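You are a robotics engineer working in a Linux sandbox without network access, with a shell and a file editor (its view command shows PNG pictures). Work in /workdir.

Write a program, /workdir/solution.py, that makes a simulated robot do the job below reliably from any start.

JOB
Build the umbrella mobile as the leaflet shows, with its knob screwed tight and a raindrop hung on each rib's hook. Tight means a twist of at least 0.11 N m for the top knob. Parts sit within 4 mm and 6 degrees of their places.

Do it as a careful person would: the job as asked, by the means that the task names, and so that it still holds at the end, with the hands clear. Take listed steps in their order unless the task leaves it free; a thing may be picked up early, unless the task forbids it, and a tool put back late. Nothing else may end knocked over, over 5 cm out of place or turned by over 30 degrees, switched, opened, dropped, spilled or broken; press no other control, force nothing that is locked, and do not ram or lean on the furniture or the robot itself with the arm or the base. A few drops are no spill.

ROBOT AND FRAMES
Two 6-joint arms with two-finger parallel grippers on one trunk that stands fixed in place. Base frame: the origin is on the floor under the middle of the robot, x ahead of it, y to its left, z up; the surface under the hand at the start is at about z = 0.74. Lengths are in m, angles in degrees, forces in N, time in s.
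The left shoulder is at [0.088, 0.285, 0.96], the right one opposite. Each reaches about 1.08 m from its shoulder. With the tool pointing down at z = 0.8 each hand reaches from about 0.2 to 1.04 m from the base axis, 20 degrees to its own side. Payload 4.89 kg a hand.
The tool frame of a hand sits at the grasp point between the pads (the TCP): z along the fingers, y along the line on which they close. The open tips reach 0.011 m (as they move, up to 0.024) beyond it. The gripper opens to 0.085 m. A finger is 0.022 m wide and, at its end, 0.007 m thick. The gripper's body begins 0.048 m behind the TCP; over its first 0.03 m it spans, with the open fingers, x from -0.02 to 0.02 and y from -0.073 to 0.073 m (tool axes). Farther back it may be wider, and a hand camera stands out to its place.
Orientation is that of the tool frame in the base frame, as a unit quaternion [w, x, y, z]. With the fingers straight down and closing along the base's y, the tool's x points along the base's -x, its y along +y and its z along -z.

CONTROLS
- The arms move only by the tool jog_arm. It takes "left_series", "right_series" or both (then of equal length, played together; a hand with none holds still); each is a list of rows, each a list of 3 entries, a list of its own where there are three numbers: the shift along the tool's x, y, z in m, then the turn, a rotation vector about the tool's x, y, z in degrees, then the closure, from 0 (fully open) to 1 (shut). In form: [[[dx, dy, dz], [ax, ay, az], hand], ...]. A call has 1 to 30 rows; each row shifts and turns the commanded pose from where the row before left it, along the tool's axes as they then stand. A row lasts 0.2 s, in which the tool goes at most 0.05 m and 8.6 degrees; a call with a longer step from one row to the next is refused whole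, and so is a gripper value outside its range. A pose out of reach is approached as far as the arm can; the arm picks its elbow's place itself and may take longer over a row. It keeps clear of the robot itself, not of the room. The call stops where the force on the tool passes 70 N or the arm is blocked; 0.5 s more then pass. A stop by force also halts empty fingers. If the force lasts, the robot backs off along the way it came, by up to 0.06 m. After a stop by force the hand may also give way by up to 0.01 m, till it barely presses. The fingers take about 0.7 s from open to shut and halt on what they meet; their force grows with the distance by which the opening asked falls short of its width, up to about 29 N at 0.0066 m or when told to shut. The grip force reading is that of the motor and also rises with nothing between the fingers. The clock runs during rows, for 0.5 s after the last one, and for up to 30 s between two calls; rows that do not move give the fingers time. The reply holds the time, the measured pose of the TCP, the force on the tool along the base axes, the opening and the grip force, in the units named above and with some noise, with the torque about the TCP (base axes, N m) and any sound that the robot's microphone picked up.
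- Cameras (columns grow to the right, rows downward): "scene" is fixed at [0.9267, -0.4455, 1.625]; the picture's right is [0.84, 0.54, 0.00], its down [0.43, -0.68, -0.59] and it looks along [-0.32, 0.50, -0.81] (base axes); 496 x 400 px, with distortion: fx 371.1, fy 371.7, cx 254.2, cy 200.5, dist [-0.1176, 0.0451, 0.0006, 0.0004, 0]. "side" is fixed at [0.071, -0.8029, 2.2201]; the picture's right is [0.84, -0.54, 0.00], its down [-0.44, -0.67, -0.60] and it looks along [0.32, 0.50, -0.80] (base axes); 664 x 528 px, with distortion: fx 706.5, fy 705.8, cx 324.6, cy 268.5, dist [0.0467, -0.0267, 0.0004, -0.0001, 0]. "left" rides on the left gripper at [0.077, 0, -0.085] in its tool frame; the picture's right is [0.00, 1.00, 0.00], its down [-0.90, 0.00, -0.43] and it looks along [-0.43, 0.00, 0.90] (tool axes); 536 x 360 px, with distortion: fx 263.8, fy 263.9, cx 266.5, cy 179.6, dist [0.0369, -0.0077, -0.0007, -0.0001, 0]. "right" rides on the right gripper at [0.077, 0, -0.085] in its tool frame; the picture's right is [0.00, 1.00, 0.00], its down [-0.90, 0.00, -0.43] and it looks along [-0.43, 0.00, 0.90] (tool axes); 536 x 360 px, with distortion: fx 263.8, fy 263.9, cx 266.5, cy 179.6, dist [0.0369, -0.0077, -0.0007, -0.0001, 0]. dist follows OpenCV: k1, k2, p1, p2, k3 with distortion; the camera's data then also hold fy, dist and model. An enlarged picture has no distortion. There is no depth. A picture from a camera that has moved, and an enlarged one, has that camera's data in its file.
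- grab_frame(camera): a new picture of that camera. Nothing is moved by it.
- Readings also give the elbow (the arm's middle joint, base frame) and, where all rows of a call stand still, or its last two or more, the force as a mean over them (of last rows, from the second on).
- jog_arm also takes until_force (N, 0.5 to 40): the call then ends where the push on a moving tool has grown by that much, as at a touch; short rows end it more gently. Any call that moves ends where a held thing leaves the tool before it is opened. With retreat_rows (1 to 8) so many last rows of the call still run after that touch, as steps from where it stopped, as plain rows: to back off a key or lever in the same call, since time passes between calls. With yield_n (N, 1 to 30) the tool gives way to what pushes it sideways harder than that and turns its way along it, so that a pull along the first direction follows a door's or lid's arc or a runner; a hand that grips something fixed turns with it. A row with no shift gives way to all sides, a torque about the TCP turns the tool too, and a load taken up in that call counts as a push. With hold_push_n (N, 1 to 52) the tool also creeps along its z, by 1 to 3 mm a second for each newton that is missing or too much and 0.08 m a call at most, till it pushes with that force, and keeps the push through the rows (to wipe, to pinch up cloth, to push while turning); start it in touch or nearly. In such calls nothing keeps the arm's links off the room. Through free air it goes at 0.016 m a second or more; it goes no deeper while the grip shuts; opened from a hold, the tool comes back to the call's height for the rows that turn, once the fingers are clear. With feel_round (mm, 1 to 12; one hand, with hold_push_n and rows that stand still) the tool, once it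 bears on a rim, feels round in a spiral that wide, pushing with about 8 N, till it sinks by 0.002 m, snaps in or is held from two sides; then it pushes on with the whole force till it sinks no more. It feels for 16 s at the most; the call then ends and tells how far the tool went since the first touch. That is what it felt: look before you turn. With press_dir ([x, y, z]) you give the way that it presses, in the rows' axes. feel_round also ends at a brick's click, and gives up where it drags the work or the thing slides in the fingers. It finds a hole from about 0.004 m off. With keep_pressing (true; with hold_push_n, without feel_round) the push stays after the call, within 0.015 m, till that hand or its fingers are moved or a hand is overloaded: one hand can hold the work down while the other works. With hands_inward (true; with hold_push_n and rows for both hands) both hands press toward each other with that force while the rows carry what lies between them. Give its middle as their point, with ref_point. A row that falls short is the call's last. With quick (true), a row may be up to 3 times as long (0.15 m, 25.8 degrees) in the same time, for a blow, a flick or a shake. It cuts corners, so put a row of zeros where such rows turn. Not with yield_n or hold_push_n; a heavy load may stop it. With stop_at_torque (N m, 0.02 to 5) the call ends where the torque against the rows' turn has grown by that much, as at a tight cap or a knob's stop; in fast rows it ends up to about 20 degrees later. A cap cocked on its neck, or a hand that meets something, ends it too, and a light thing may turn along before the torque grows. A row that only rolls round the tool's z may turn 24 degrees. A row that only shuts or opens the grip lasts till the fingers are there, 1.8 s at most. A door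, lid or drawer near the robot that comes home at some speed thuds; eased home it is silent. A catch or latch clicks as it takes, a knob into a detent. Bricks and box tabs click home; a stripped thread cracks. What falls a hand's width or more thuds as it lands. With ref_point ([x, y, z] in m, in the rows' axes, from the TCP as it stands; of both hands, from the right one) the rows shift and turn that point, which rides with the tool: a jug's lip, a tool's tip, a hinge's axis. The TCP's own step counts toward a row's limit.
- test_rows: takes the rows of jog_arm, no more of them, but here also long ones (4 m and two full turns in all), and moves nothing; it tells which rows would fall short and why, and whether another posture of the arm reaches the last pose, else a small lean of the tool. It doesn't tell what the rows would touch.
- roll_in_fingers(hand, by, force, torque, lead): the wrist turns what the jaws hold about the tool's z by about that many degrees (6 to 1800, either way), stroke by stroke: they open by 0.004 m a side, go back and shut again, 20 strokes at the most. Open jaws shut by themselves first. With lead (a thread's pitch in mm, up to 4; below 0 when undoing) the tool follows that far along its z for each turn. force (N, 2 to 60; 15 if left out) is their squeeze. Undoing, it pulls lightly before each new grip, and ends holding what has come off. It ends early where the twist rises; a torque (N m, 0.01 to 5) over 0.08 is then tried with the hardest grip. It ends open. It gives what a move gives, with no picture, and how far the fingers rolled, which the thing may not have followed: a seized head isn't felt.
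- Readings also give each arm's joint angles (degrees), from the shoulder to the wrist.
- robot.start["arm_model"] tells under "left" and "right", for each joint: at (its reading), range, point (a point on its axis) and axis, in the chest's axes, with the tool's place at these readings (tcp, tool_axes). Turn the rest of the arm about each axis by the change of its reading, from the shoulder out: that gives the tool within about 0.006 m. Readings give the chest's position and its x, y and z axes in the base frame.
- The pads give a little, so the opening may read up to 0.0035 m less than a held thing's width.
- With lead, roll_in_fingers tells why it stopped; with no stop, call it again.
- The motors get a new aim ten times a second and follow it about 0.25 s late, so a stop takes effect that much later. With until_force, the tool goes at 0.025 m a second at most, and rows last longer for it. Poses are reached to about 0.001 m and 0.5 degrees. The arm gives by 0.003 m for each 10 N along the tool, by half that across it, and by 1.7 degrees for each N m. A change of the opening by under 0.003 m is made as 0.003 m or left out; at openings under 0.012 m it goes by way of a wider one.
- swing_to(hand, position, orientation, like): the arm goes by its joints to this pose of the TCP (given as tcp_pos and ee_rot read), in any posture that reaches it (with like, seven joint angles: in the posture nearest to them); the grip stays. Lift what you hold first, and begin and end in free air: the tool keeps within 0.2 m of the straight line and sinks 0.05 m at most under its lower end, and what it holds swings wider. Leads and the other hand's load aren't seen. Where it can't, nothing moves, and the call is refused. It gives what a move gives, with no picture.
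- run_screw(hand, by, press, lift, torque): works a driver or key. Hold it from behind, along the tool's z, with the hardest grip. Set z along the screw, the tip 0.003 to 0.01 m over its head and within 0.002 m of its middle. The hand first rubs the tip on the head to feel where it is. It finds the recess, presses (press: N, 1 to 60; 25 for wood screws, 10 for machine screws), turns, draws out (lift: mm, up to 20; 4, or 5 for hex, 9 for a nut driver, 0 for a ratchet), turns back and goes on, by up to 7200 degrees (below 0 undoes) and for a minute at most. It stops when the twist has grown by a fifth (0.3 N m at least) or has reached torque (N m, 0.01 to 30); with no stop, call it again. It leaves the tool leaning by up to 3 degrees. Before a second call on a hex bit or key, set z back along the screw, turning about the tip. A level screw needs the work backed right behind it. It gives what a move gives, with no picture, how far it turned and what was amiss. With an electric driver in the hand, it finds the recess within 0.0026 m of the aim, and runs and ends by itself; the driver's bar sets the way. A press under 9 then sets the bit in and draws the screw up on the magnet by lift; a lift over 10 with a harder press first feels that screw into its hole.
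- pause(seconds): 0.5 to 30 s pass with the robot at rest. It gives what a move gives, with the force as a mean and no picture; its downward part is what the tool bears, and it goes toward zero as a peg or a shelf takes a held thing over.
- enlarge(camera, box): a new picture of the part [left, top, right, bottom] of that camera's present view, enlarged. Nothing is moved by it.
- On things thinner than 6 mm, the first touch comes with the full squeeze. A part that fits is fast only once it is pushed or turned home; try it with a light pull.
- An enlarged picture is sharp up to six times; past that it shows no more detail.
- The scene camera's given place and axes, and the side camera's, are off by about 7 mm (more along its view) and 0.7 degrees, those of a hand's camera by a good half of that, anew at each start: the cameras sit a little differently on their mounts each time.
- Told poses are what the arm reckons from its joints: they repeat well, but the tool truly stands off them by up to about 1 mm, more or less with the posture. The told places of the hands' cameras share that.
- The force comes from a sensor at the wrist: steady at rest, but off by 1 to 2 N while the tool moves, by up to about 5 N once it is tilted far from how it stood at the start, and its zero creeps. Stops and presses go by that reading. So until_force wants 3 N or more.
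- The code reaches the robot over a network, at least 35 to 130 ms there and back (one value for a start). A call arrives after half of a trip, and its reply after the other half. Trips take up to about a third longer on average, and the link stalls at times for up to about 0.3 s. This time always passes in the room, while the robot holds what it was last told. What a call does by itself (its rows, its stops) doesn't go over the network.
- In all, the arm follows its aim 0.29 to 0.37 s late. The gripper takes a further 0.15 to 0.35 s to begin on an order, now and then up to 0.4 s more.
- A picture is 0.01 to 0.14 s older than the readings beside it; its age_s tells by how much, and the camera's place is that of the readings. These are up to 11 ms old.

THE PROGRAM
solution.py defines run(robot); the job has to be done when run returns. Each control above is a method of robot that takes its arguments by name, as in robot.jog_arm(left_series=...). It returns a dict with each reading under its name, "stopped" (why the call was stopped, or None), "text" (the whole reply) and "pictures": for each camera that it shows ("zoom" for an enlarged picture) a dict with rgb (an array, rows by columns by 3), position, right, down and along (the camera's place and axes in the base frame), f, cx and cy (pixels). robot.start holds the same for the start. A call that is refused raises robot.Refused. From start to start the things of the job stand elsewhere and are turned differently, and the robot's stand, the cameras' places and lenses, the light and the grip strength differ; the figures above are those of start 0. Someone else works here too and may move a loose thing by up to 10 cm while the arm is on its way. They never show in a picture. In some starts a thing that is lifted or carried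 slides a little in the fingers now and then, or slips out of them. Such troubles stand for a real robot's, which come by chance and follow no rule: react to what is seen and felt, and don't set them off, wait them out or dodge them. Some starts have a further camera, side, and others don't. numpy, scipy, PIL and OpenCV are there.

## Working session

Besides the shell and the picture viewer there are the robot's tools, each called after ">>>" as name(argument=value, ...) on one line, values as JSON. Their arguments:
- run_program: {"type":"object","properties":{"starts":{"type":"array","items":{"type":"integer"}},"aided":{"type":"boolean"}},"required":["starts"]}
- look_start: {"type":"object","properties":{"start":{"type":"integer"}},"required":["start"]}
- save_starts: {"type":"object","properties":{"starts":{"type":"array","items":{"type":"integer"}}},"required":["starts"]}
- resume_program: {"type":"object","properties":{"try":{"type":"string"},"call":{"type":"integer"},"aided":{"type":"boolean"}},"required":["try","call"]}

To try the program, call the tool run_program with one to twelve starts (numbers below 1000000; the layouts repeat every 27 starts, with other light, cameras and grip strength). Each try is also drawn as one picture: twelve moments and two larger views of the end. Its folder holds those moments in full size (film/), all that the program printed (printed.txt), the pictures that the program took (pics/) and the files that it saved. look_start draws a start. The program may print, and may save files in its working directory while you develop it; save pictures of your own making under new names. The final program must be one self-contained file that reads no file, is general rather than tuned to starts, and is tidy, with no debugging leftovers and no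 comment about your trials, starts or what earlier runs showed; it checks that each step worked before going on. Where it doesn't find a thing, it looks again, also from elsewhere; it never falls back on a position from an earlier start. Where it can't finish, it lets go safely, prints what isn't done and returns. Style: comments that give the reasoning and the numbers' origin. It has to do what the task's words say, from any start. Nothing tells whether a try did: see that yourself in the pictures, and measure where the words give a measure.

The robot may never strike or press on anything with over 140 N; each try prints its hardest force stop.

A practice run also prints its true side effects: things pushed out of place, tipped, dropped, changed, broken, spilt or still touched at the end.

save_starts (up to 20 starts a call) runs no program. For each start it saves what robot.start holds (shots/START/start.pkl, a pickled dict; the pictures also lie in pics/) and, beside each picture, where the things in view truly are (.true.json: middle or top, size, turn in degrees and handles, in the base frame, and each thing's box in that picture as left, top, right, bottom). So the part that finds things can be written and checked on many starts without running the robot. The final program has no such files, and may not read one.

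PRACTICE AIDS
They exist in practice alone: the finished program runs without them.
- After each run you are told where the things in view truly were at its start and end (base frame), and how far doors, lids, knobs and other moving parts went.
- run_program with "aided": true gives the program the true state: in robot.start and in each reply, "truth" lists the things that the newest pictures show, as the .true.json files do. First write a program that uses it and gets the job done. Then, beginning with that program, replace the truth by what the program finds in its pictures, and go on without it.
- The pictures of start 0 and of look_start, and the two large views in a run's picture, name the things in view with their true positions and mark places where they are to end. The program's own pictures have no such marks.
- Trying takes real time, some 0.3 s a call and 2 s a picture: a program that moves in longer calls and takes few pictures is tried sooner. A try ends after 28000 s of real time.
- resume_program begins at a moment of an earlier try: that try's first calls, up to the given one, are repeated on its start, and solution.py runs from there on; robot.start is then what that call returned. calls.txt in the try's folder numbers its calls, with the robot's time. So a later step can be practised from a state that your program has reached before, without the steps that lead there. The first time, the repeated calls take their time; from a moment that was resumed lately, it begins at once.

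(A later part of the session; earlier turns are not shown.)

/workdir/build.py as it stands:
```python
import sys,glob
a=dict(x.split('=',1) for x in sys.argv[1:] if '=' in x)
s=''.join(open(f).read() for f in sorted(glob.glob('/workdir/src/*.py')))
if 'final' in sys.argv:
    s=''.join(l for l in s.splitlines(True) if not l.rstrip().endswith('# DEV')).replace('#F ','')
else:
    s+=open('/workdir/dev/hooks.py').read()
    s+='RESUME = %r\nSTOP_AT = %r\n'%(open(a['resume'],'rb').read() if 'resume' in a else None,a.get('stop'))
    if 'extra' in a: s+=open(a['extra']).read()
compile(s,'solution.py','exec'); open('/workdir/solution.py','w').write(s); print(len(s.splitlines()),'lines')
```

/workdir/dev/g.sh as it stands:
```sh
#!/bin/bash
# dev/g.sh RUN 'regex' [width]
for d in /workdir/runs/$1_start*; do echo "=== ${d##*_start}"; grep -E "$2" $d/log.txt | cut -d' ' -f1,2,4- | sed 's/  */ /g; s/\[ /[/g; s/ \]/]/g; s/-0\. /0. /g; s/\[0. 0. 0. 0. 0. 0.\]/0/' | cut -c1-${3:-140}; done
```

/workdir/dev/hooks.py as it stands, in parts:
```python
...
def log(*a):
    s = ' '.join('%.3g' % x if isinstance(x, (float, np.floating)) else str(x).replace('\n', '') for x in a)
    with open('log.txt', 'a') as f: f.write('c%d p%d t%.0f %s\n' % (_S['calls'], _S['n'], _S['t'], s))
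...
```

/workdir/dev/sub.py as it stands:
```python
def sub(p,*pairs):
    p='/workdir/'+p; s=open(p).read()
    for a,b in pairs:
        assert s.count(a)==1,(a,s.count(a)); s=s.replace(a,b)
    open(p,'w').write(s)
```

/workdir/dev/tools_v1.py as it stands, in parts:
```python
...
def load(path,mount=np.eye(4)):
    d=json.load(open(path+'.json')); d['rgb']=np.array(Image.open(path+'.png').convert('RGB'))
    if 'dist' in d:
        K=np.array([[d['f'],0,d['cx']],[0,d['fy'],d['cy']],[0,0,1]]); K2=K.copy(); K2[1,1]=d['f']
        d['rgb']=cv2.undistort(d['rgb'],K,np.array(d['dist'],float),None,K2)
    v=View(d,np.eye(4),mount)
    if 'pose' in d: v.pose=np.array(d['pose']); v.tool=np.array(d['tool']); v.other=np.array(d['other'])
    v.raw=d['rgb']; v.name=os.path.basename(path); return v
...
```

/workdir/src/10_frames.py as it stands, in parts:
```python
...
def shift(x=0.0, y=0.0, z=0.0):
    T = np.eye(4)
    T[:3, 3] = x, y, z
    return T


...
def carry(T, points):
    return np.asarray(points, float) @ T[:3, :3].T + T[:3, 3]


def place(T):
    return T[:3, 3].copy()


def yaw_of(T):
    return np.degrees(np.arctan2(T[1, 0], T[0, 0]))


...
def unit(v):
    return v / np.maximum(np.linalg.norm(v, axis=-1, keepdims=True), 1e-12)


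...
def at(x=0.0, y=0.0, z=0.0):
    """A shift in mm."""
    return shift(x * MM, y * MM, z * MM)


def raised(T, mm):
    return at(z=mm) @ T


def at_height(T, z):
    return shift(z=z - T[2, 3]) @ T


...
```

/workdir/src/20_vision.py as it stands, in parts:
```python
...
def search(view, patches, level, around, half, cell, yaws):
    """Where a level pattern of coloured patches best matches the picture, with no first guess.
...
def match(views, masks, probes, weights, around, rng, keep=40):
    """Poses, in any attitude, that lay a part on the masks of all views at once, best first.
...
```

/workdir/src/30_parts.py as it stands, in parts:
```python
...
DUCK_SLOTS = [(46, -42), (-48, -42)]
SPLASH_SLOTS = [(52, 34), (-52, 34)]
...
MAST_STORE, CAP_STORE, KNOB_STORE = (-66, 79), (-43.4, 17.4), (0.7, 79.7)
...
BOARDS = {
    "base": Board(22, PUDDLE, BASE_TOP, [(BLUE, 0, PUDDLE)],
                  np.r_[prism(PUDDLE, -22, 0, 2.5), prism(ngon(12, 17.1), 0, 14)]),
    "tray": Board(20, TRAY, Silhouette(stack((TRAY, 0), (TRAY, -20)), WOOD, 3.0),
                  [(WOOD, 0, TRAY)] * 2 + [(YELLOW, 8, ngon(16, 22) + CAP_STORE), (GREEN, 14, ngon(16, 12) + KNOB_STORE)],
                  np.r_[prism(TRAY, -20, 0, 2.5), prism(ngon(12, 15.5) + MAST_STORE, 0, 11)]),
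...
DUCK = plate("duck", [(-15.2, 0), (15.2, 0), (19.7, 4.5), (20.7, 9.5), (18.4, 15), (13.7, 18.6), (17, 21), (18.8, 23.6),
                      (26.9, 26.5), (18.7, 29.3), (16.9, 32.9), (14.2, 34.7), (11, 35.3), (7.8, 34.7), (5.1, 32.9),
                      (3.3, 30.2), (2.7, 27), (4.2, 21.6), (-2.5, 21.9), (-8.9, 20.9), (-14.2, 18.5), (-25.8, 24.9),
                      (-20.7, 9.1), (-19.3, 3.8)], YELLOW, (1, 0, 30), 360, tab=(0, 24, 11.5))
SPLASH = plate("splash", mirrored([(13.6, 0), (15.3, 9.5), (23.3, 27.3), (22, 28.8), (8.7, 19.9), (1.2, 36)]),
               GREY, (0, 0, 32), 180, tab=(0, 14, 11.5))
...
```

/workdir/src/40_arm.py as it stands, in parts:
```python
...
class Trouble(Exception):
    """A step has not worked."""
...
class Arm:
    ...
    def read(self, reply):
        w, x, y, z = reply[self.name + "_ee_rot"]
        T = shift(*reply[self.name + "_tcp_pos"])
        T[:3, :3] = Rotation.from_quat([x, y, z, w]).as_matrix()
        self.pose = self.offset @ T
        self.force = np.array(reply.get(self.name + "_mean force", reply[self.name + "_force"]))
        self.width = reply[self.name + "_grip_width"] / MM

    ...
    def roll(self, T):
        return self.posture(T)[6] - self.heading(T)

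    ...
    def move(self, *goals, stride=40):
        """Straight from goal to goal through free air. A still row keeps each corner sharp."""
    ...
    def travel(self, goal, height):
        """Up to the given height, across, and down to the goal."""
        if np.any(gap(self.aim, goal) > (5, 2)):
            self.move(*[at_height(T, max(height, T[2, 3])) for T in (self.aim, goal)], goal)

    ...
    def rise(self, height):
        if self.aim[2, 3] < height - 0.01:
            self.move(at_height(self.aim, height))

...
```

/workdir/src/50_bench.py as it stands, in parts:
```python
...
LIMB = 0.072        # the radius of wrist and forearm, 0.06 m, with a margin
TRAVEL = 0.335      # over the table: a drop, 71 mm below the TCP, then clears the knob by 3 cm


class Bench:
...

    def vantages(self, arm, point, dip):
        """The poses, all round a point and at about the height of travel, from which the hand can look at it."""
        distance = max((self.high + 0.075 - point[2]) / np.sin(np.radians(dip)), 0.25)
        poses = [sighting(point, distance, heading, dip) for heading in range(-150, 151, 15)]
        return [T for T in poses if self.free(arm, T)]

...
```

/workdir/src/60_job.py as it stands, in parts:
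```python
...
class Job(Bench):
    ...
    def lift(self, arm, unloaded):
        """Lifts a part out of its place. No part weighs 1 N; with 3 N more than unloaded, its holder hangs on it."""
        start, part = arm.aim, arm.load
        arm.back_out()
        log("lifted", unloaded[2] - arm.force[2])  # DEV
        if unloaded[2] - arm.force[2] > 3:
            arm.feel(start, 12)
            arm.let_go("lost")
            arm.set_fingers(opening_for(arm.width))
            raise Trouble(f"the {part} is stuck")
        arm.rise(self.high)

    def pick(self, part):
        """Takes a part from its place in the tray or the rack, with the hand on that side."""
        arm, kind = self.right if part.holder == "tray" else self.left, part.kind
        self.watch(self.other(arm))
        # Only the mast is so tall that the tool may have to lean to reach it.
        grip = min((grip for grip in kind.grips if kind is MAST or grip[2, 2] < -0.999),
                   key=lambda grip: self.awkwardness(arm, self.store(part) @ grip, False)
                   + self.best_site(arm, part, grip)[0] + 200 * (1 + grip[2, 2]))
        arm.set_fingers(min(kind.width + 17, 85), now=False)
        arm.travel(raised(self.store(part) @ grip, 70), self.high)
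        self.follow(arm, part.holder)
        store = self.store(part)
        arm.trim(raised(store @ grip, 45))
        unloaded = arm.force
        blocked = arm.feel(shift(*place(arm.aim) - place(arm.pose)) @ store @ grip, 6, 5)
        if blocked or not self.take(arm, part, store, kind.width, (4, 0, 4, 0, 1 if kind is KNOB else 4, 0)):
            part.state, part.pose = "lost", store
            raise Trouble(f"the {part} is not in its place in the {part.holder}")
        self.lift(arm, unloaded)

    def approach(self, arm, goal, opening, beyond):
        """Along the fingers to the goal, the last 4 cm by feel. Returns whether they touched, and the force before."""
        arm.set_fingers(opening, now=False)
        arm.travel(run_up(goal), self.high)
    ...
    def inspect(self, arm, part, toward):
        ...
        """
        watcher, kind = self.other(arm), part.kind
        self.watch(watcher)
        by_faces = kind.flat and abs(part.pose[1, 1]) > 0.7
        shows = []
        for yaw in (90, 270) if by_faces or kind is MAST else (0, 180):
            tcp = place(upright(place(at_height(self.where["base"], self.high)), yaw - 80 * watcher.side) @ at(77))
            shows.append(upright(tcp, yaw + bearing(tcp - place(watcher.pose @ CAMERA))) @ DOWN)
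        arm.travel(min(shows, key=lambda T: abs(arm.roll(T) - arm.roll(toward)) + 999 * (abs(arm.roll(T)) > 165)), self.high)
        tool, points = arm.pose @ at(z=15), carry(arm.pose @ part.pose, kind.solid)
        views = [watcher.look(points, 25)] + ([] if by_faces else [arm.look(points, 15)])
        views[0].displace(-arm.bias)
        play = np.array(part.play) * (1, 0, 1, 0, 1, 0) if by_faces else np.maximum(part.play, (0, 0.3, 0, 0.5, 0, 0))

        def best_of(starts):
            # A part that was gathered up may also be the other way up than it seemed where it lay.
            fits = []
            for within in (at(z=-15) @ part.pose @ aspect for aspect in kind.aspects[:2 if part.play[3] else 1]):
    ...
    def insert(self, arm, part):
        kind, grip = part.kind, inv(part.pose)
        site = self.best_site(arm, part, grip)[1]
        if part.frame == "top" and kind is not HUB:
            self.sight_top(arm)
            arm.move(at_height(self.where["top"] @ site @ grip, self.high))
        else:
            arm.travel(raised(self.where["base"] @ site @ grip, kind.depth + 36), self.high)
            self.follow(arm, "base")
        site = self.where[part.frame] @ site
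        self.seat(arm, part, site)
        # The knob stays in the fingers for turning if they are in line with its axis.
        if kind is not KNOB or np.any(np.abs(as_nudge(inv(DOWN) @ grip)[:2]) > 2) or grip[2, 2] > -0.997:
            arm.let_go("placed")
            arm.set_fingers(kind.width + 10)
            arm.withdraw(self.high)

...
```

>>> run_program(starts=[135])

```text
start 135: the program ran to its end; ended at 2770 s after 1005 calls; force stops 0; side effects: none; picture: runs/025_start135/film.png
truly, at the start (base frame, m): puddle base middle [0.659, 0.022, 0.758], turned -18.0 degrees; plywood duck middle [0.6, -0.352, 0.772], turned -54.0 degrees; plywood duck middle [0.637, -0.326, 0.772], turned -54.0 degrees; plywood splash middle [0.674, -0.299, 0.772], turned -54.0 degrees; plywood splash middle [0.712, -0.272, 0.772], turned -54.0 degrees; mobile mast middle [0.653, -0.149, 0.849], turned -54.0 degrees; slotted hub middle [0.541, -0.246, 0.772], turned -54.0 degrees; umbrella rib middle [0.634, 0.234, 0.782], turned -92.0 degrees; hanging raindrop middle [0.639, 0.349, 0.781], turned -92.0 degrees; umbrella rib middle [0.67, 0.233, 0.782], turned -92.0 degrees; hanging raindrop middle [0.675, 0.348, 0.781], turned -92.0 degrees; umbrella rib middle [0.706, 0.231, 0.782], turned -92.0 degrees; hanging raindrop middle [0.711, 0.346, 0.781], turned -92.0 degrees; umbrella rib middle [0.742, 0.23, 0.782], turned -92.0 degrees; hanging raindrop middle [0.747, 0.345, 0.781], turned -92.0 degrees; umbrella rib middle [0.778, 0.228, 0.782], turned -92.0 degrees
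truly, at the end (base frame, m): puddle base middle [0.659, 0.022, 0.758], turned -18.0 degrees; plywood duck middle [0.683, -0.034, 0.774], turned -18.0 degrees; plywood duck middle [0.593, -0.005, 0.774], turned -18.0 degrees; plywood splash middle [0.89, 0.063, 0.756], turned -132.0 degrees; plywood splash middle [0.613, 0.069, 0.774], turned -18.0 degrees; mobile mast middle [0.653, -0.15, 0.849], turned -55.0 degrees; slotted hub middle [0.54, -0.246, 0.772], turned -55.0 degrees; umbrella rib middle [0.634, 0.234, 0.782], turned -92.0 degrees; hanging raindrop middle [0.639, 0.349, 0.781], turned -92.0 degrees; umbrella rib middle [0.67, 0.233, 0.782], turned -92.0 degrees; hanging raindrop middle [0.675, 0.348, 0.781], turned -92.0 degrees; umbrella rib middle [0.706, 0.231, 0.782], turned -92.0 degrees; hanging raindrop middle [0.711, 0.346, 0.781], turned -92.0 degrees; umbrella rib middle [0.742, 0.23, 0.782], turned -92.0 degrees; hanging raindrop middle [0.747, 0.345, 0.781], turned -92.0 degrees; umbrella rib middle [0.778, 0.228, 0.782], turned -92.0 degrees
Trouble: the splash 1 has slipped out of the fingers.
Trouble: the splash 1 is not to be seen.
Trouble: the splash 1 is not to be seen.
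Trouble: the splash 1 is not to be seen.
Trouble: the fingers met something on their way to the splash 1.
Trouble: the splash 1 is not to be seen.
Giving up: one step has failed again and again.
Not built in: splash 1, mast, hub, rib 1, rib 2, rib 3, rib 4, rib 5, rib 6, cap, knob, drop 1, drop 2, drop 3, drop 4, drop 5, drop 6
```

```bash
cd /workdir; dev/g.sh 025 'CHAOS|TROUBLE|closer|gather|reached|HEARD|checkpoint|wall|find' 220 | head -60
```

```text
=== 135
c6 p1 find rack 0.7 [[0.83]] [0.7326 0.2612 0.7439 yaw -92.20]
c6 p1 wall 0.585
c8 p2 find tray 0.7 [[0.97]] [0.6318 -0.2469 0.7601 yaw -54.22]
c11 p3 find base 0.7 [[0.96]] [0.6574 0.0142 0.7581 yaw -17.99]
c44 p16 find tray 0.7 [[0.97]] [0.6269 -0.2507 0.7610 yaw -54.54]
c46 p17 find rack 0.7 [[0.81]] [0.7275 0.2662 0.7479 yaw -92.37]
c46 p17 wall 0.595
c46 p17 == checkpoint duck 1 stored
c57 p18 HEARD heard: thud, thud
c59 p18 CHAOS duck 1 [612.1 -318.49 1075.38]
c59 p18 TROUBLE the duck 1 has been dropped on purpose
c62 p19 find base 0.7 [[0.97]] [0.6516 0.0189 0.7624 yaw -17.93]
c64 p20 find rack 0.7 [[0.85]] [0.7269 0.2658 0.7480 yaw -92.22]
c64 p20 wall 0.59
c67 p21 find tray 0.7 [[0.97]] [0.6269 -0.2505 0.7606 yaw -54.57]
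c79 p27 closer duck 1 [0.6 -0.36 0.77] 0.669 [600.11 -354.36 765.12 3.81 8.52 -54.01]
c79 p27 gather duck 1 461 0.136 4 [1. 0. 30. 0. 180. 0.] True
c84 p27 reached False -1.15 [-0.3 -0.6 -0.6]
c99 p30 == checkpoint duck 2 stored
c108 p31 CHAOS duck 2 [637.9 -327.99 896.88]
c108 p31 TROUBLE the duck 2 has been dropped on purpose
c113 p32 find base 0.7 [[0.93]] [0.6516 0.0188 0.7627 yaw -18.04]
c115 p33 find rack 0.7 [[0.85]] [0.7268 0.2661 0.7482 yaw -92.18]
c115 p33 wall 0.595
c118 p34 find tray 0.7 [[0.97]] [0.6268 -0.2510 0.7608 yaw -54.59]
c130 p40 closer duck 2 [0.64 -0.33 0.77] 0.861 [637.36 -326.69 761.37 -0.32 -0.39 -54.38]
c130 p40 gather duck 2 413 0.094 4 [1. 0. 30. 0. 180. 0.] True
c134 p40 reached False 0.192 [0.6 -0.8 0.5]
c149 p43 == checkpoint splash 1 stored
c157 p44 HEARD heard: thudstopped in row 8 (right hand): the held thing le
c157 p44 TROUBLE the splash 1 has slipped out of the fingers
c160 p45 find base 0.7 [[0.94]] [0.6516 0.0188 0.7624 yaw -17.92]
c162 p46 find rack 0.7 [[0.83]] [0.7266 0.2662 0.7480 yaw -92.14]
c162 p46 wall 0.59
c165 p47 find tray 0.7 [[0.97]] [0.6265 -0.2512 0.7608 yaw -54.70]
c177 p53 closer splash 1 [0.72 -0.28 0.76] 0 None
c202 p65 closer splash 1 [0.83 -0.09 0.74] 0.905 [825.41 -92.31 743.42 -81.37 45.37 -45.07]
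c202 p65 gather splash 1 148 2.78 46 [-0.07 -18.94 20.01 -69.14 69.42 69.09] False
c205 p65 reached True 0.564 [1. -1.1 0.8]
c209 p65 HEARD heard: thud
c211 p65 CHAOS splash 1 [841.9 -82.79 1075.48]
c211 p65 TROUBLE the splash 1 has been dropped on purpose
c214 p66 find base 0.7 [[0.91]] [0.6514 0.0188 0.7626 yaw -18.03]
c216 p67 find rack 0.7 [[0.82]] [0.7274 0.2660 0.7480 yaw -92.36]
c216 p67 wall 0.595
c219 p68 find tray 0.7 [[0.98]] [0.6265 -0.2509 0.7607 yaw -54.73]
c245 p80 closer splash 1 [0.69 -0.2 0.8] 0 None
c323 p113 closer splash 1 [0.64 0.34 0.77] 0 None
c355 p128 TROUBLE the splash 1 is not to be seen
c355 p128 == checkpoint splash 2 stored
c366 p129 HEARD heard: thud
c368 p129 CHAOS splash 2 [710.5 -275.29 1075.38]
c368 p129 TROUBLE the splash 2 has been dropped on purpose
c371 p130 find base 0.7 [[0.92]] [0.6516 0.0185 0.7627 yaw -17.91]
c373 p131 find rack 0.7 [[0.83]] [0.7273 0.2660 0.7481 yaw -92.43]
c373 p131 wall 0.595
c376 p132 find tray 0.7 [[0.98]] [0.6256 -0.2517 0.7609 yaw -54.99]
c388 p138 closer splash 2 [0.7 -0.25 0.78] 0.683 [703.5 -263.8 773.98 -73.63 38.27 106.4]
c388 p138 gather splash 2 230 2.44 4 [-23.38 0. -1.01 148.14 0. 102.25] False
```

View /workdir/runs/025_start135/film.png

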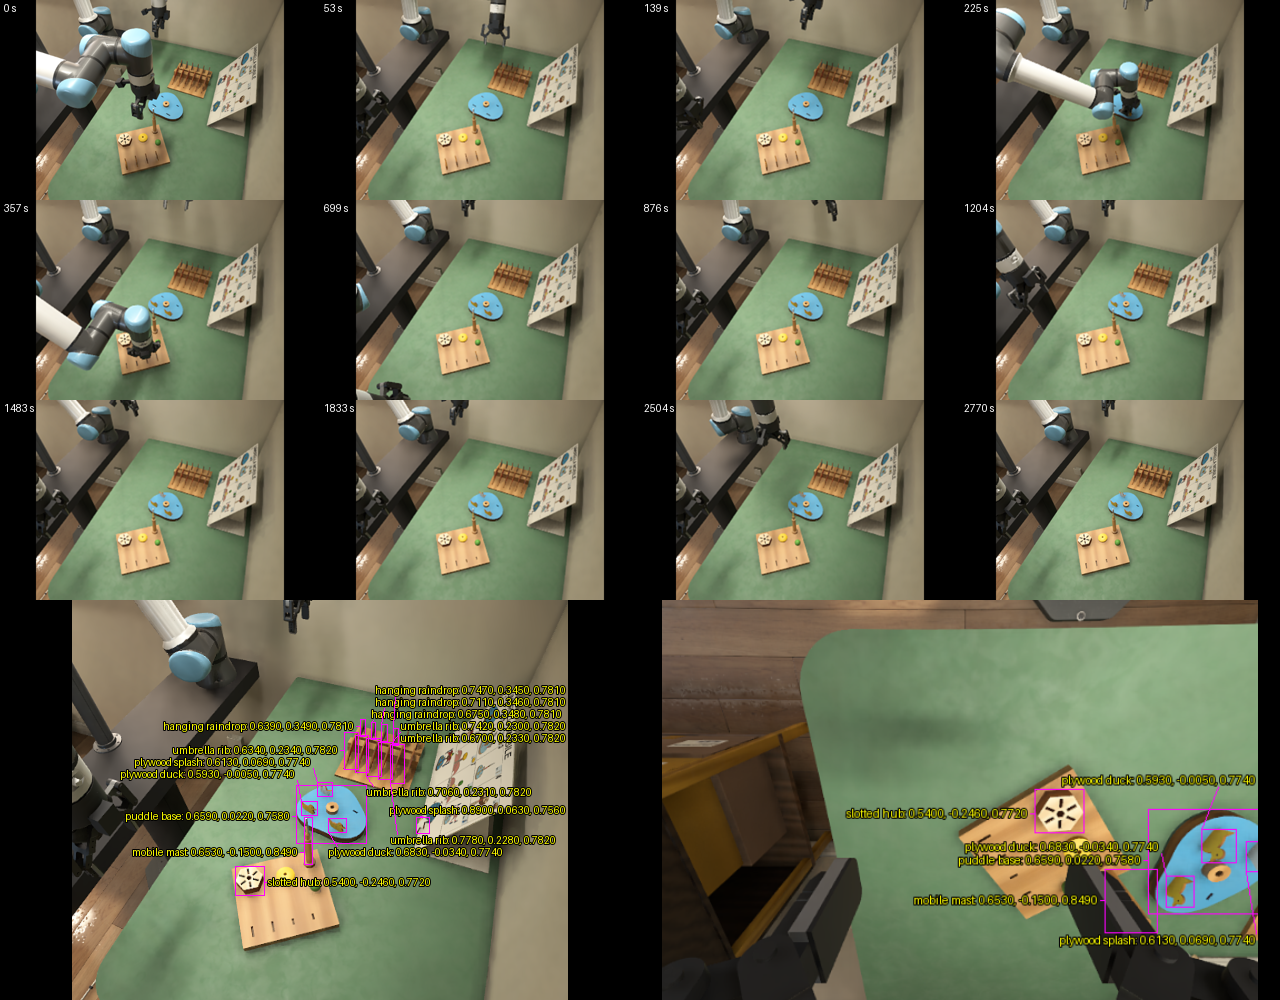

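```bash
cd /workdir; dev/g.sh 025 'CHAOS|TROUBLE|closer|gather|reached|HEARD|checkpoint' 220 | tail -32; dev/g.sh 025 'locate' 150 | sed -n 4,24p; cat dev/show.py
```

```text
c130 p40 gather duck 2 413 0.094 4 [1. 0. 30. 0. 180. 0.] True
c134 p40 reached False 0.192 [0.6 -0.8 0.5]
c149 p43 == checkpoint splash 1 stored
c157 p44 HEARD heard: thudstopped in row 8 (right hand): the held thing le
c157 p44 TROUBLE the splash 1 has slipped out of the fingers
c177 p53 closer splash 1 [0.72 -0.28 0.76] 0 None
c202 p65 closer splash 1 [0.83 -0.09 0.74] 0.905 [825.41 -92.31 743.42 -81.37 45.37 -45.07]
c202 p65 gather splash 1 148 2.78 46 [-0.07 -18.94 20.01 -69.14 69.42 69.09] False
c205 p65 reached True 0.564 [1. -1.1 0.8]
c209 p65 HEARD heard: thud
c211 p65 CHAOS splash 1 [841.9 -82.79 1075.48]
c211 p65 TROUBLE the splash 1 has been dropped on purpose
c245 p80 closer splash 1 [0.69 -0.2 0.8] 0 None
c323 p113 closer splash 1 [0.64 0.34 0.77] 0 None
c355 p128 TROUBLE the splash 1 is not to be seen
c355 p128 == checkpoint splash 2 stored
c366 p129 HEARD heard: thud
c368 p129 CHAOS splash 2 [710.5 -275.29 1075.38]
c368 p129 TROUBLE the splash 2 has been dropped on purpose
c388 p138 closer splash 2 [0.7 -0.25 0.78] 0.683 [703.5 -263.8 773.98 -73.63 38.27 106.4]
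c388 p138 gather splash 2 230 2.44 4 [-23.38 0. -1.01 148.14 0. 102.25] False
c391 p138 reached False -3.71 [1.2 0.5 0.4]
c422 p142 == checkpoint splash 1 lost
c527 p187 closer splash 1 [0.75 0.34 0.77] 0.143 [784.41 343.26 780.46 121.22 -125.77 -0.67]
c561 p202 TROUBLE the splash 1 is not to be seen
c663 p247 closer splash 1 [0.64 0.35 0.77] 0 None
c695 p262 TROUBLE the splash 1 is not to be seen
c733 p280 closer splash 1 [0.89 0.06 0.76] 0.421 [887.54 72.81 752.49 24.65 70.51 -94.97]
c827 p322 gather splash 1 125 4.09 42.5 [-28.69 -6.31 5.72 -72.95 44.28 -57.82] False
c831 p322 reached True 30.8 [0.9 -0.6 -1.5]
c831 p322 TROUBLE the fingers met something on their way to the splash 1
c1004 p397 TROUBLE the splash 1 is not to be seen
c171 p50 locate splash 1 [0.67 -0.3 0.77] 0.204 [703.9 -276.38 765.84 -96.96 50.91 -81.67]
c183 p56 locate splash 1 [0.47 -0.3 0.77] 0 None
c189 p59 locate splash 1 [0.67 -0.5 0.77] 0 None
c196 p62 locate splash 1 [0.67 -0.1 0.77] 0.758 [825.24 -92.74 743.12 -81.48 45.02 -45.01]
c225 p71 locate splash 1 [0.84 -0.09 0.77] 0 None
c231 p74 locate splash 1 [0.64 -0.09 0.77] 0 None
c238 p77 locate splash 1 [0.84 -0.29 0.77] 0.201 [701.03 -205.3 800.27 -12.55 -76.05 -62.71]
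c252 p83 locate splash 1 [0.84 0.11 0.77] 0 None
c259 p86 locate splash 1 [0.64 -0.29 0.77] 0 None
c266 p89 locate splash 1 [0.64 0.11 0.77] 0 None
c273 p92 locate splash 1 [0.44 -0.09 0.77] 0 None
c279 p95 locate splash 1 [0.84 -0.49 0.77] 0 None
c287 p98 locate splash 1 [0.84 0.31 0.77] 0 None
c294 p101 locate splash 1 [0.44 -0.29 0.77] 0 None
c301 p104 locate splash 1 [0.44 0.11 0.77] 0 None
c308 p107 locate splash 1 [0.64 -0.49 0.77] 0 None
c316 p110 locate splash 1 [0.64 0.31 0.77] 0.201 [632.33 330.72 775.12 -78.55 -66.49 -83.79]
c330 p116 locate splash 1 [0.44 -0.49 0.77] 0 None
c337 p119 locate splash 1 [0.44 0.31 0.77] 0 None
c343 p122 locate splash 1 [0.84 0.51 0.77] 0 None
c349 p125 locate splash 1 [0.64 0.51 0.77] 0 None
exec(open('/workdir/dev/tools.py').read())
if __name__=='__main__' and len(sys.argv)>3:
    cols,ov=int(sys.argv[1]),sys.argv[2]; ims=[]; run=None
    for a in sys.argv[3:]:
        if ':' in a: run=a; continue
        for n in (range(int(a.split('-')[0]),int(a.split('-')[1])+1) if '-' in a else [a]):
            v=q(run,n); it=[]; j=v.job
            if 'w' in ov: it+=[(j.where[k],b.outline) for k,b in BOARDS.items() if k in j.where]
            if 'h' in ov: it+=[(a.pose@a.load.pose,m) for a in j.arms if a.load for m in a.load.kind.models]
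            if 's' in ov and v.part: it+=[(j.site(v.part),m) for m in v.part.kind.models]
            ims.append(overlay(v,it,float(os.environ.get('S',1))))
    tile(ims,cols)
```

```bash
cd /workdir; python3 dev/show.py 3 - 025:135 69-71 81-83 278-280
```

```text
(no output)
```

View /workdir/v/a.png

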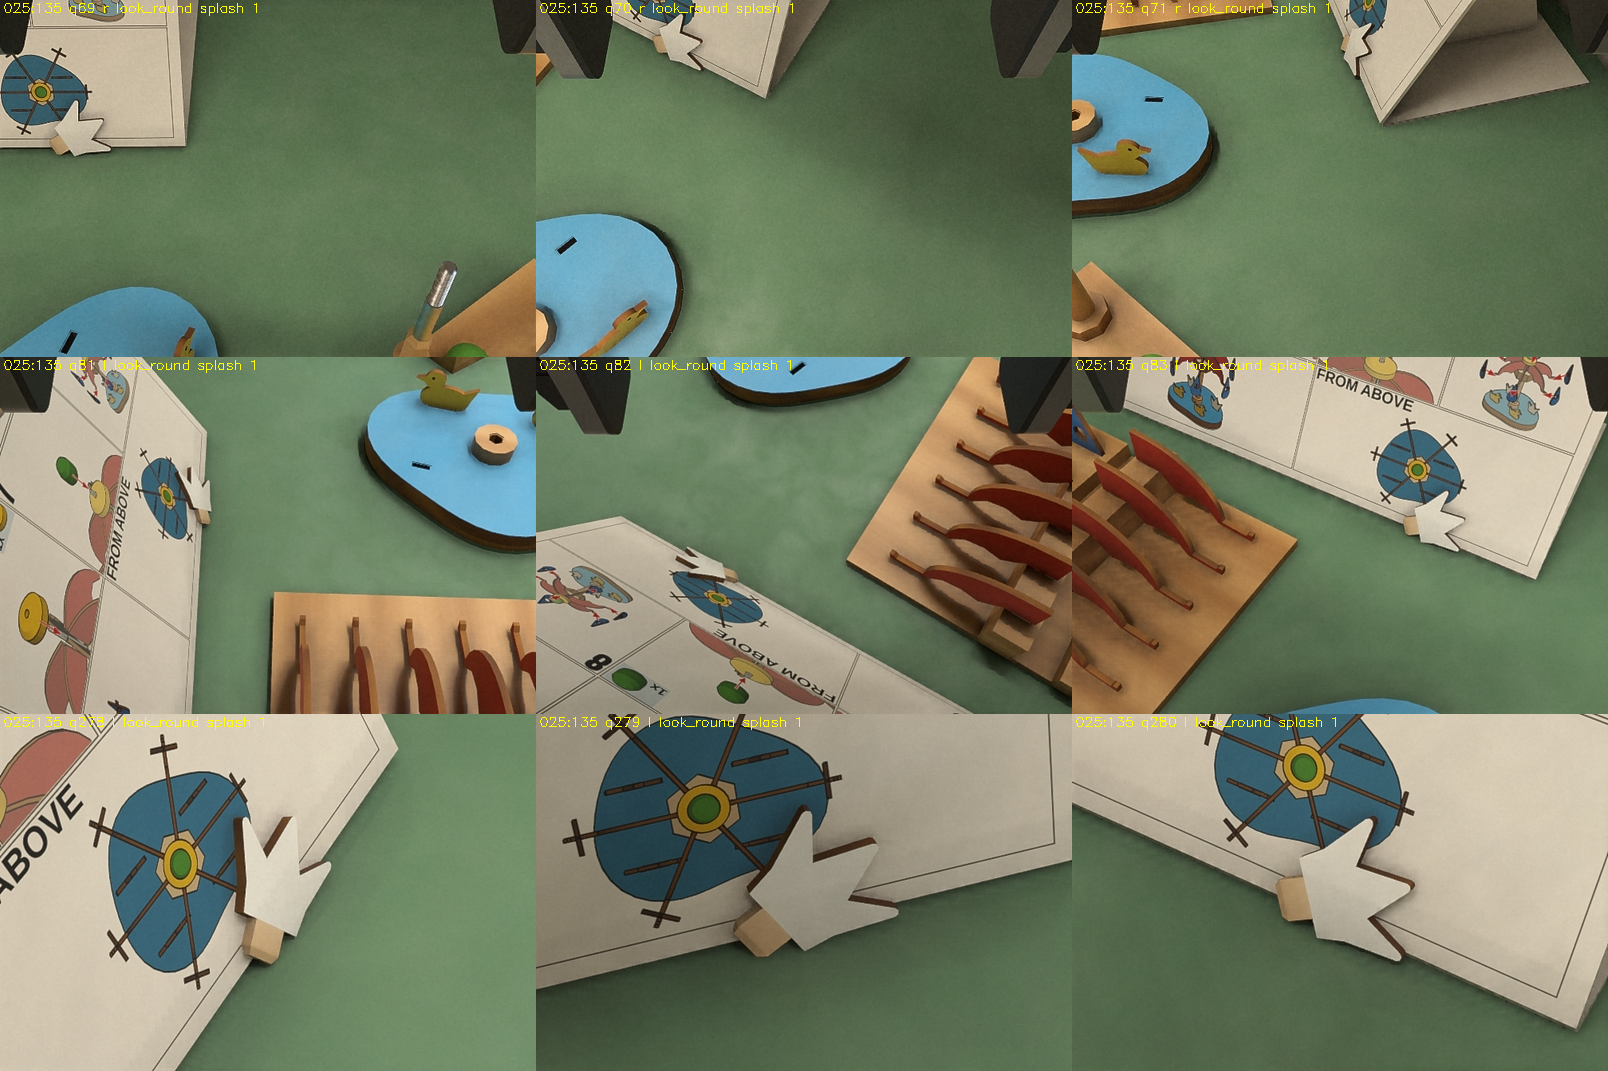

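```bash
cd /workdir; cat > dev/slips.py <<'E'
import glob,re,os
for d in sorted(glob.glob('runs/*_start*')):
    if not os.path.exists(d+'/log.txt') or not os.path.exists(d+'/replies.txt'): continue
    L=open(d+'/log.txt').read().splitlines(); R=open(d+'/replies.txt').read()
    for i,l in enumerate(L):
        m=re.match(r'c(\d+) p\d+ (t\d+ )?TROUBLE the (\w+ ?\d?) has slipped out',l)
        if not m: continue
        c=m.group(1); blk=re.search(r'^c%s .*?(?=^c\d+ |\Z)'%c,R,re.S|re.M)
        t=blk.group(0) if blk else ''
        side=re.search(r'\((left|right) hand\)',t); side=side.group(1) if side else None
        pos=re.search(r'%s_tcp_pos: (\[.*?\])'%side,t) if side else None
        found=None
        for l2 in L[i+1:]:
            if 'CHAOS' in l2: break
            m2=re.search(r'closer %s \[.*?\] ([\d.]+) \[ *([-\d.]+) +([-\d.]+) +([-\d.]+)'%m.group(3).strip(),l2)
            if m2 and float(m2.group(1))>0.4: found=[float(m2.group(k))/1000 for k in (2,3,4)]; break
        dist=None
        if pos and found:
            p=eval(pos.group(1)); dist=round(((p[0]-found[0])**2+(p[1]-found[1])**2)**.5,3)
        print(d[5:],c,m.group(3),pos.group(1) if pos else None,found and [round(x,3) for x in found],dist)
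E
python3 dev/slips.py
```

```text
017_start34 390 drop 1 [0.6185, 0.3792, 0.8531] [0.619, 0.379, 0.747] 0.001
017_start37 850 drop 5 [0.7481, 0.1396, 1.0744] [0.783, 0.197, 0.74] 0.067
018_start34 101 splash 1 [0.7201, -0.3145, 0.8265] [0.721, -0.316, 0.766] 0.002
019_start36 101 splash 1 [0.7428, -0.3111, 1.0747] [0.757, -0.305, 0.762] 0.016
019_start36 136 splash 1 [0.4989, -0.0091, 1.1178] [0.484, 0.052, 0.742] 0.063
019_start36 197 splash 2 [0.7881, -0.3071, 0.8269] [0.789, -0.306, 0.759] 0.001
019_start36 266 hub [0.6538, -0.1986, 1.0407] [0.653, -0.197, 0.784] 0.002
019_start36 435 cap [0.7396, -0.1994, 0.8193] None None
019_start58 98 splash 1 [0.6261, -0.2652, 1.0753] [0.641, -0.307, 0.762] 0.044
019_start58 325 hub [0.5382, -0.3001, 0.8258] None None
020_start65 135 duck 2 [0.6356, -0.1156, 1.0745] [0.46, -0.314, 0.741] 0.265
020_start65 440 hub [0.6563, -0.2514, 0.8236] [0.656, -0.25, 0.783] 0.002
021_start81 625 knob None [0.5, -0.024, 0.759] None
021_start81 668 knob None None None
021_start82 212 mast [0.7376, -0.0132, 1.074] [0.732, -0.015, 0.775] 0.006
021_start84 530 cap [0.5457, -0.1352, 1.0743] [0.581, -0.126, 0.744] 0.037
021_start84 794 drop 1 [0.4864, 0.0054, 1.0977] [0.595, -0.047, 0.741] 0.121
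021_start84 905 drop 3 [0.5958, 0.3456, 0.8903] [0.597, 0.346, 0.762] 0.001
021_start84 1006 drop 4 [0.5825, -0.029, 0.8547] [0.596, -0.039, 0.761] 0.017
021_start88 333 rib 3 [0.5607, 0.3759, 0.9138] [0.644, 0.339, 0.765] 0.091
021_start90 52 duck 1 [0.6506, -0.32, 0.8249] [0.65, -0.319, 0.76] 0.001
021_start90 122 splash 1 [0.7459, -0.2057, 1.074] [0.703, -0.286, 0.763] 0.091
021_start90 758 knob [0.6056, -0.0374, 1.0875] [0.72, -0.2, 0.773] 0.199
021_start90 821 knob [0.6767, 0.0098, 1.0362] None None
023_start109 332 knob [0.7757, -0.1685, 1.0739] [0.833, -0.274, 0.762] 0.12
023_start112 97 splash 1 [0.6027, -0.2042, 1.0756] None None
023_start121 270 rib 4 [0.8874, 0.2848, 0.981] [0.828, 0.259, 0.75] 0.065
023_start121 612 drop 3 [0.7602, 0.0619, 1.0749] [0.774, 0.135, 0.742] 0.075
025_start135 157 splash 1 [0.6731, -0.3009, 1.075] [0.825, -0.092, 0.743] 0.258
```

```bash
cd /workdir; cat dev/tools.py | head -40; cat > /tmp/lay.py <<'E'
exec(open('/workdir/dev/tools.py').read())
import glob,pickle
seen={}
for d in sorted(glob.glob('/workdir/runs/02*_start*')+glob.glob('/workdir/runs/019_start*')):
    s=int(d.split('start')[1]); st=sorted(glob.glob(d+'/state_*.pkl'),key=lambda f:int(f.split('_')[-1][:-4]))
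    if not st or s%27 in seen: continue
    w=pickle.load(open(st[0],'rb'))['job']['where']; seen[s%27]=s,w
for k,(s,w) in sorted(seen.items()):
    m=place(w['tray']@at(*MAST_STORE))[:2]; b=place(w['base'])[:2]
    slots=[np.linalg.norm(place(w['base']@at(*p))[:2]-m) for p in DUCK_SLOTS+SPLASH_SLOTS]
    print(k,s,'mast',m.round(2),'tray',place(w['tray'])[:2].round(2),round(yaw_of(w['tray'])),'base',b.round(2),'rackfar',carry(w['rack'],BOARDS['rack'].outline.points)[:,0].max().round(2),np.round(slots,2))
E
python3 /tmp/lay.py
```

```text
import json,glob,os,sys,pickle,time
from PIL import Image
for _f in sorted(glob.glob('/workdir/src/*.py')): exec(compile(open(_f).read(),_f,'exec'))
np.set_printoptions(precision=2,suppress=True,linewidth=170)
QUIET=False
def log(*a):
    if not QUIET: print(*['%.3g'%x if isinstance(x,(float,np.floating)) else x for x in a])
def P(T): return '[%.4f %.4f %.4f yaw %.2f]' % (*place(T), yaw_of(T))
class _R:
    Refused=KeyError
    start=dict(pictures={k: dict(f=1, cx=1, cy=1, rgb=np.zeros((2, 2, 3))) for k in ('left', 'right')})
    for k in ('left', 'right'): start.update({k + '_ee_rot': [0, 0, 1, 0], k + '_tcp_pos': [0, 0, 0], k + '_force': [0, 0, 0], k + '_grip_width': 0})
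def job_of(d):
    job=Job(_R()); vars(job).update(d['job']); vars(job.left).update(d['left']); vars(job.right).update(d['right'])
    for p, (state, pose, play) in zip(job.parts, d['parts']): p.state, p.pose, p.play = state, pose, play
    for a, i in zip(job.arms, d['loads']): a.load = None if i is None else job.parts[i]
    return job
def q(run,n):
    f='/workdir/runs/%s/q%03d'%(run.replace(':','_start'),int(n)); d=pickle.load(open(f+'.pkl','rb'))
    pic=dict(d['pic'],rgb=np.array(Image.open(f+'.png').convert('RGB'))); v=View(pic,np.eye(4),np.eye(4))
    v.pose=d['pose']; v.back=inv(v.pose); v.raw=pic['rgb']; v.job=job_of(d); v.part=None if d['part'] is None else v.job.parts[d['part']]
    v.by=d['by']; v.truth=d.get('truth'); v.name='%s q%d %s %s %s'%(run,int(n),d['arm'][0],d['by'],v.part); return v
def rect(view,T,x0,x1,y0,y1,ppm,grid=5,label=10):
    """picture of plane (x,y) of frame T, mm ranges; y up"""
    xs=x0+(np.arange(int((x1-x0)*ppm))+.5)/ppm; ys=y1-(np.arange(int((y1-y0)*ppm))+.5)/ppm
    X,Y=np.meshgrid(xs,ys); P=carry(T,np.stack([X,Y,0*X],-1)*MM)
    im=cv2.remap(view.raw,view.project(P).astype(np.float32),None,cv2.INTER_CUBIC)
    if grid:
        for gx in np.arange(np.ceil(x0/grid)*grid,x1,grid):
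            for gy in np.arange(np.ceil(y0/grid)*grid,y1,grid):
                cv2.circle(im,(int((gx-x0)*ppm),int((y1-gy)*ppm)),1,(255,255,255) if (gx%label or gy%label) else (0,255,255),-1)
            if gx%label==0: cv2.putText(im,'%d'%gx,(int((gx-x0)*ppm)-8,12),0,0.4,(255,0,255),1)
        for gy in np.arange(np.ceil(y0/label)*label,y1,label): cv2.putText(im,'%d'%gy,(0,int((y1-gy)*ppm)+4),0,0.4,(255,0,255),1)
    return im
def tile(ims,cols,out='/workdir/v/a.png'):
    w=max(i.shape[1] for i in ims); h=max(i.shape[0] for i in ims); rows=(len(ims)+cols-1)//cols
    W=np.zeros((h*rows,w*cols,3),np.uint8)
    for k,i in enumerate(ims): W[(k//cols)*h:(k//cols)*h+i.shape[0],(k%cols)*w:(k%cols)*w+i.shape[1]]=i
    Image.fromarray(W).save(out)
def overlay(view,items,s=1.0,rot=True):
0 54 mast [ 0.65 -0.15] tray [ 0.63 -0.25] -55 base [0.65 0.02] rackfar 0.84 [0.12 0.16 0.2  0.22]
1 55 mast [ 0.83 -0.2 ] tray [ 0.75 -0.27] -87 base [ 0.67 -0.02] rackfar 0.79 [0.18 0.24 0.25 0.3 ]
2 110 mast [ 0.82 -0.22] tray [ 0.74 -0.28] -94 base [0.68 0.  ] rackfar 0.79 [0.2  0.27 0.26 0.33]
3 57 mast [ 0.67 -0.22] tray [ 0.58 -0.28] -100 base [0.45 0.01] rackfar 0.73 [0.26 0.36 0.29 0.38]
4 58 mast [ 0.64 -0.2 ] tray [ 0.62 -0.3 ] -56 base [ 0.6  -0.01] rackfar 0.77 [0.25 0.16 0.24 0.14]
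5 86 mast [ 0.87 -0.24] tray [ 0.77 -0.28] -107 base [ 0.56 -0.04] rackfar 0.76 [0.31 0.38 0.36 0.43]
6 114 mast [ 0.81 -0.14] tray [ 0.74 -0.22] -77 base [0.67 0.  ] rackfar 0.97 [0.24 0.24 0.17 0.16]
7 61 mast [ 0.76 -0.17] tray [ 0.7  -0.25] -76 base [ 0.67 -0.  ] rackfar 0.81 [0.24 0.21 0.19 0.13]
8 116 mast [ 0.96 -0.15] tray [ 0.86 -0.18] -112 base [0.67 0.01] rackfar 0.89 [0.39 0.31 0.36 0.27]
9 36 mast [ 0.8  -0.17] tray [ 0.73 -0.24] -85 base [0.68 0.01] rackfar 0.74 [0.28 0.22 0.24 0.16]
10 118 mast [ 0.78 -0.14] tray [ 0.7 -0.2] -92 base [0.63 0.05] rackfar 0.96 [0.19 0.29 0.2  0.3 ]
11 38 mast [ 0.8 -0.2] tray [ 0.74 -0.28] -76 base [ 0.62 -0.  ] rackfar 0.78 [0.3  0.21 0.32 0.23]
12 39 mast [ 0.8  -0.17] tray [ 0.7  -0.22] -103 base [0.67 0.02] rackfar 0.96 [0.29 0.26 0.22 0.19]
13 40 mast [ 0.89 -0.19] tray [ 0.83 -0.28] -75 base [ 0.67 -0.01] rackfar 1.01 [0.3  0.35 0.23 0.3 ]
```

```bash
cd /workdir; cat dev/sub.py; grep -l "not where it had been" runs/*/log.txt | wc -l;  grep  "not where it had been" runs/*/log.txt | cut -c1-150 | awk -F: '!s[$1]++'
```

```text
def sub(p,*pairs):
    p='/workdir/'+p; s=open(p).read()
    for a,b in pairs:
        assert s.count(a)==1,(a,s.count(a)); s=s.replace(a,b)
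    open(p,'w').write(s)
4
runs/017_start37/log.txt:c22 p9 t41 TROUBLE the base was not where it had been
runs/018_start31/log.txt:c23 p8 t43 TROUBLE the base was not where it had been
runs/020_start59/log.txt:c24 p9 t44 TROUBLE the base was not where it had been
runs/022_start114/log.txt:c16 p5 t33 TROUBLE the base was not where it had been
```

```bash
cd /workdir; cp -r src /tmp/src_before_low; python3 - <<'E'
exec(open('dev/sub.py').read())
sub('src/50_bench.py',
("""TRAVEL = 0.335      # over the table: a drop, 71 mm below the TCP, then clears the knob by 3 cm
""","""TRAVEL = 0.335      # over the table: a drop, 71 mm below the TCP, then clears the knob by 3 cm
LOW = 0.15          # over the table: a duck then clears all but the mast in the tray, and the hand's camera that too
"""),
("""    def vantages(self""","""    def bring(self, arm, goal):
        \"\"\"Takes the hand to over the goal. If it is low it stays so, where its knuckles can pass the mast in the tray.\"\"\"
        level = at_height(goal, arm.aim[2, 3])
        mast = place(at_height(self.where["tray"] @ at(*MAST_STORE), level[2, 3]))
        aside = shift(*mast + 0.15 * unit(unit(place(arm.aim) - mast) + unit(place(level) - mast)) - place(level)) @ level
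        for way in ([level], [aside, level]) if level[2, 3] < self.table + LOW + 0.01 else ():
            corners = np.array([place(T) for T in [arm.aim] + way])
            if np.linalg.norm(np.linspace(corners[:-1], corners[1:]) - mast, axis=-1).min() > 0.095:
                log("bring low", len(way))  # DEV
                return arm.move(*way)
        return arm.travel(at_height(goal, self.high), self.high)

    def vantages(self"""))
sub('src/60_job.py',
("""            raise Trouble(f"the {part} is stuck")
        arm.rise(self.high)
""","""            raise Trouble(f"the {part} is stuck")
"""),
("""        self.lift(arm, unloaded)

    def approach""","""        self.lift(arm, unloaded)
        # Ducks and splashes bounce far if they fall, and need not be carried over anything tall.
        arm.rise(self.table + LOW if kind in (DUCK, SPLASH) else self.high)

    def approach"""),
("""        self.lift(arm, unloaded)
        part.misses = 0
""","""        self.lift(arm, unloaded)
        arm.rise(self.high)
        part.misses = 0
"""),
("""        arm.travel(min(shows, key=lambda T: abs(arm.roll(T) - arm.roll(toward)) + 999 * (abs(arm.roll(T)) > 165)), self.high)
""","""        self.bring(arm, min(shows, key=lambda T: abs(arm.roll(T) - arm.roll(toward)) + 999 * (abs(arm.roll(T)) > 165)))
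"""),
("""            arm.travel(raised(self.where["base"] @ site @ grip, kind.depth + 36), self.high)
""","""            over = raised(self.where["base"] @ site @ grip, kind.depth + 36)
            self.bring(arm, over)
            arm.move(over)
"""))
E
grep -n "^@dataclass" -A1 src/30_parts.py
```

```text
68:@dataclass
69-class Board:
--
100:@dataclass
101-class Kind:
--
211:@dataclass(eq=False)
212-class Part:
```

```bash
cd /workdir; python3 - <<'E'
exec(open('dev/sub.py').read())
sub('src/30_parts.py',("@dataclass\nclass Kind","@dataclass(eq=False)\nclass Kind"))
E
python3 build.py stop="mast"
```

```text
2044 lines
```

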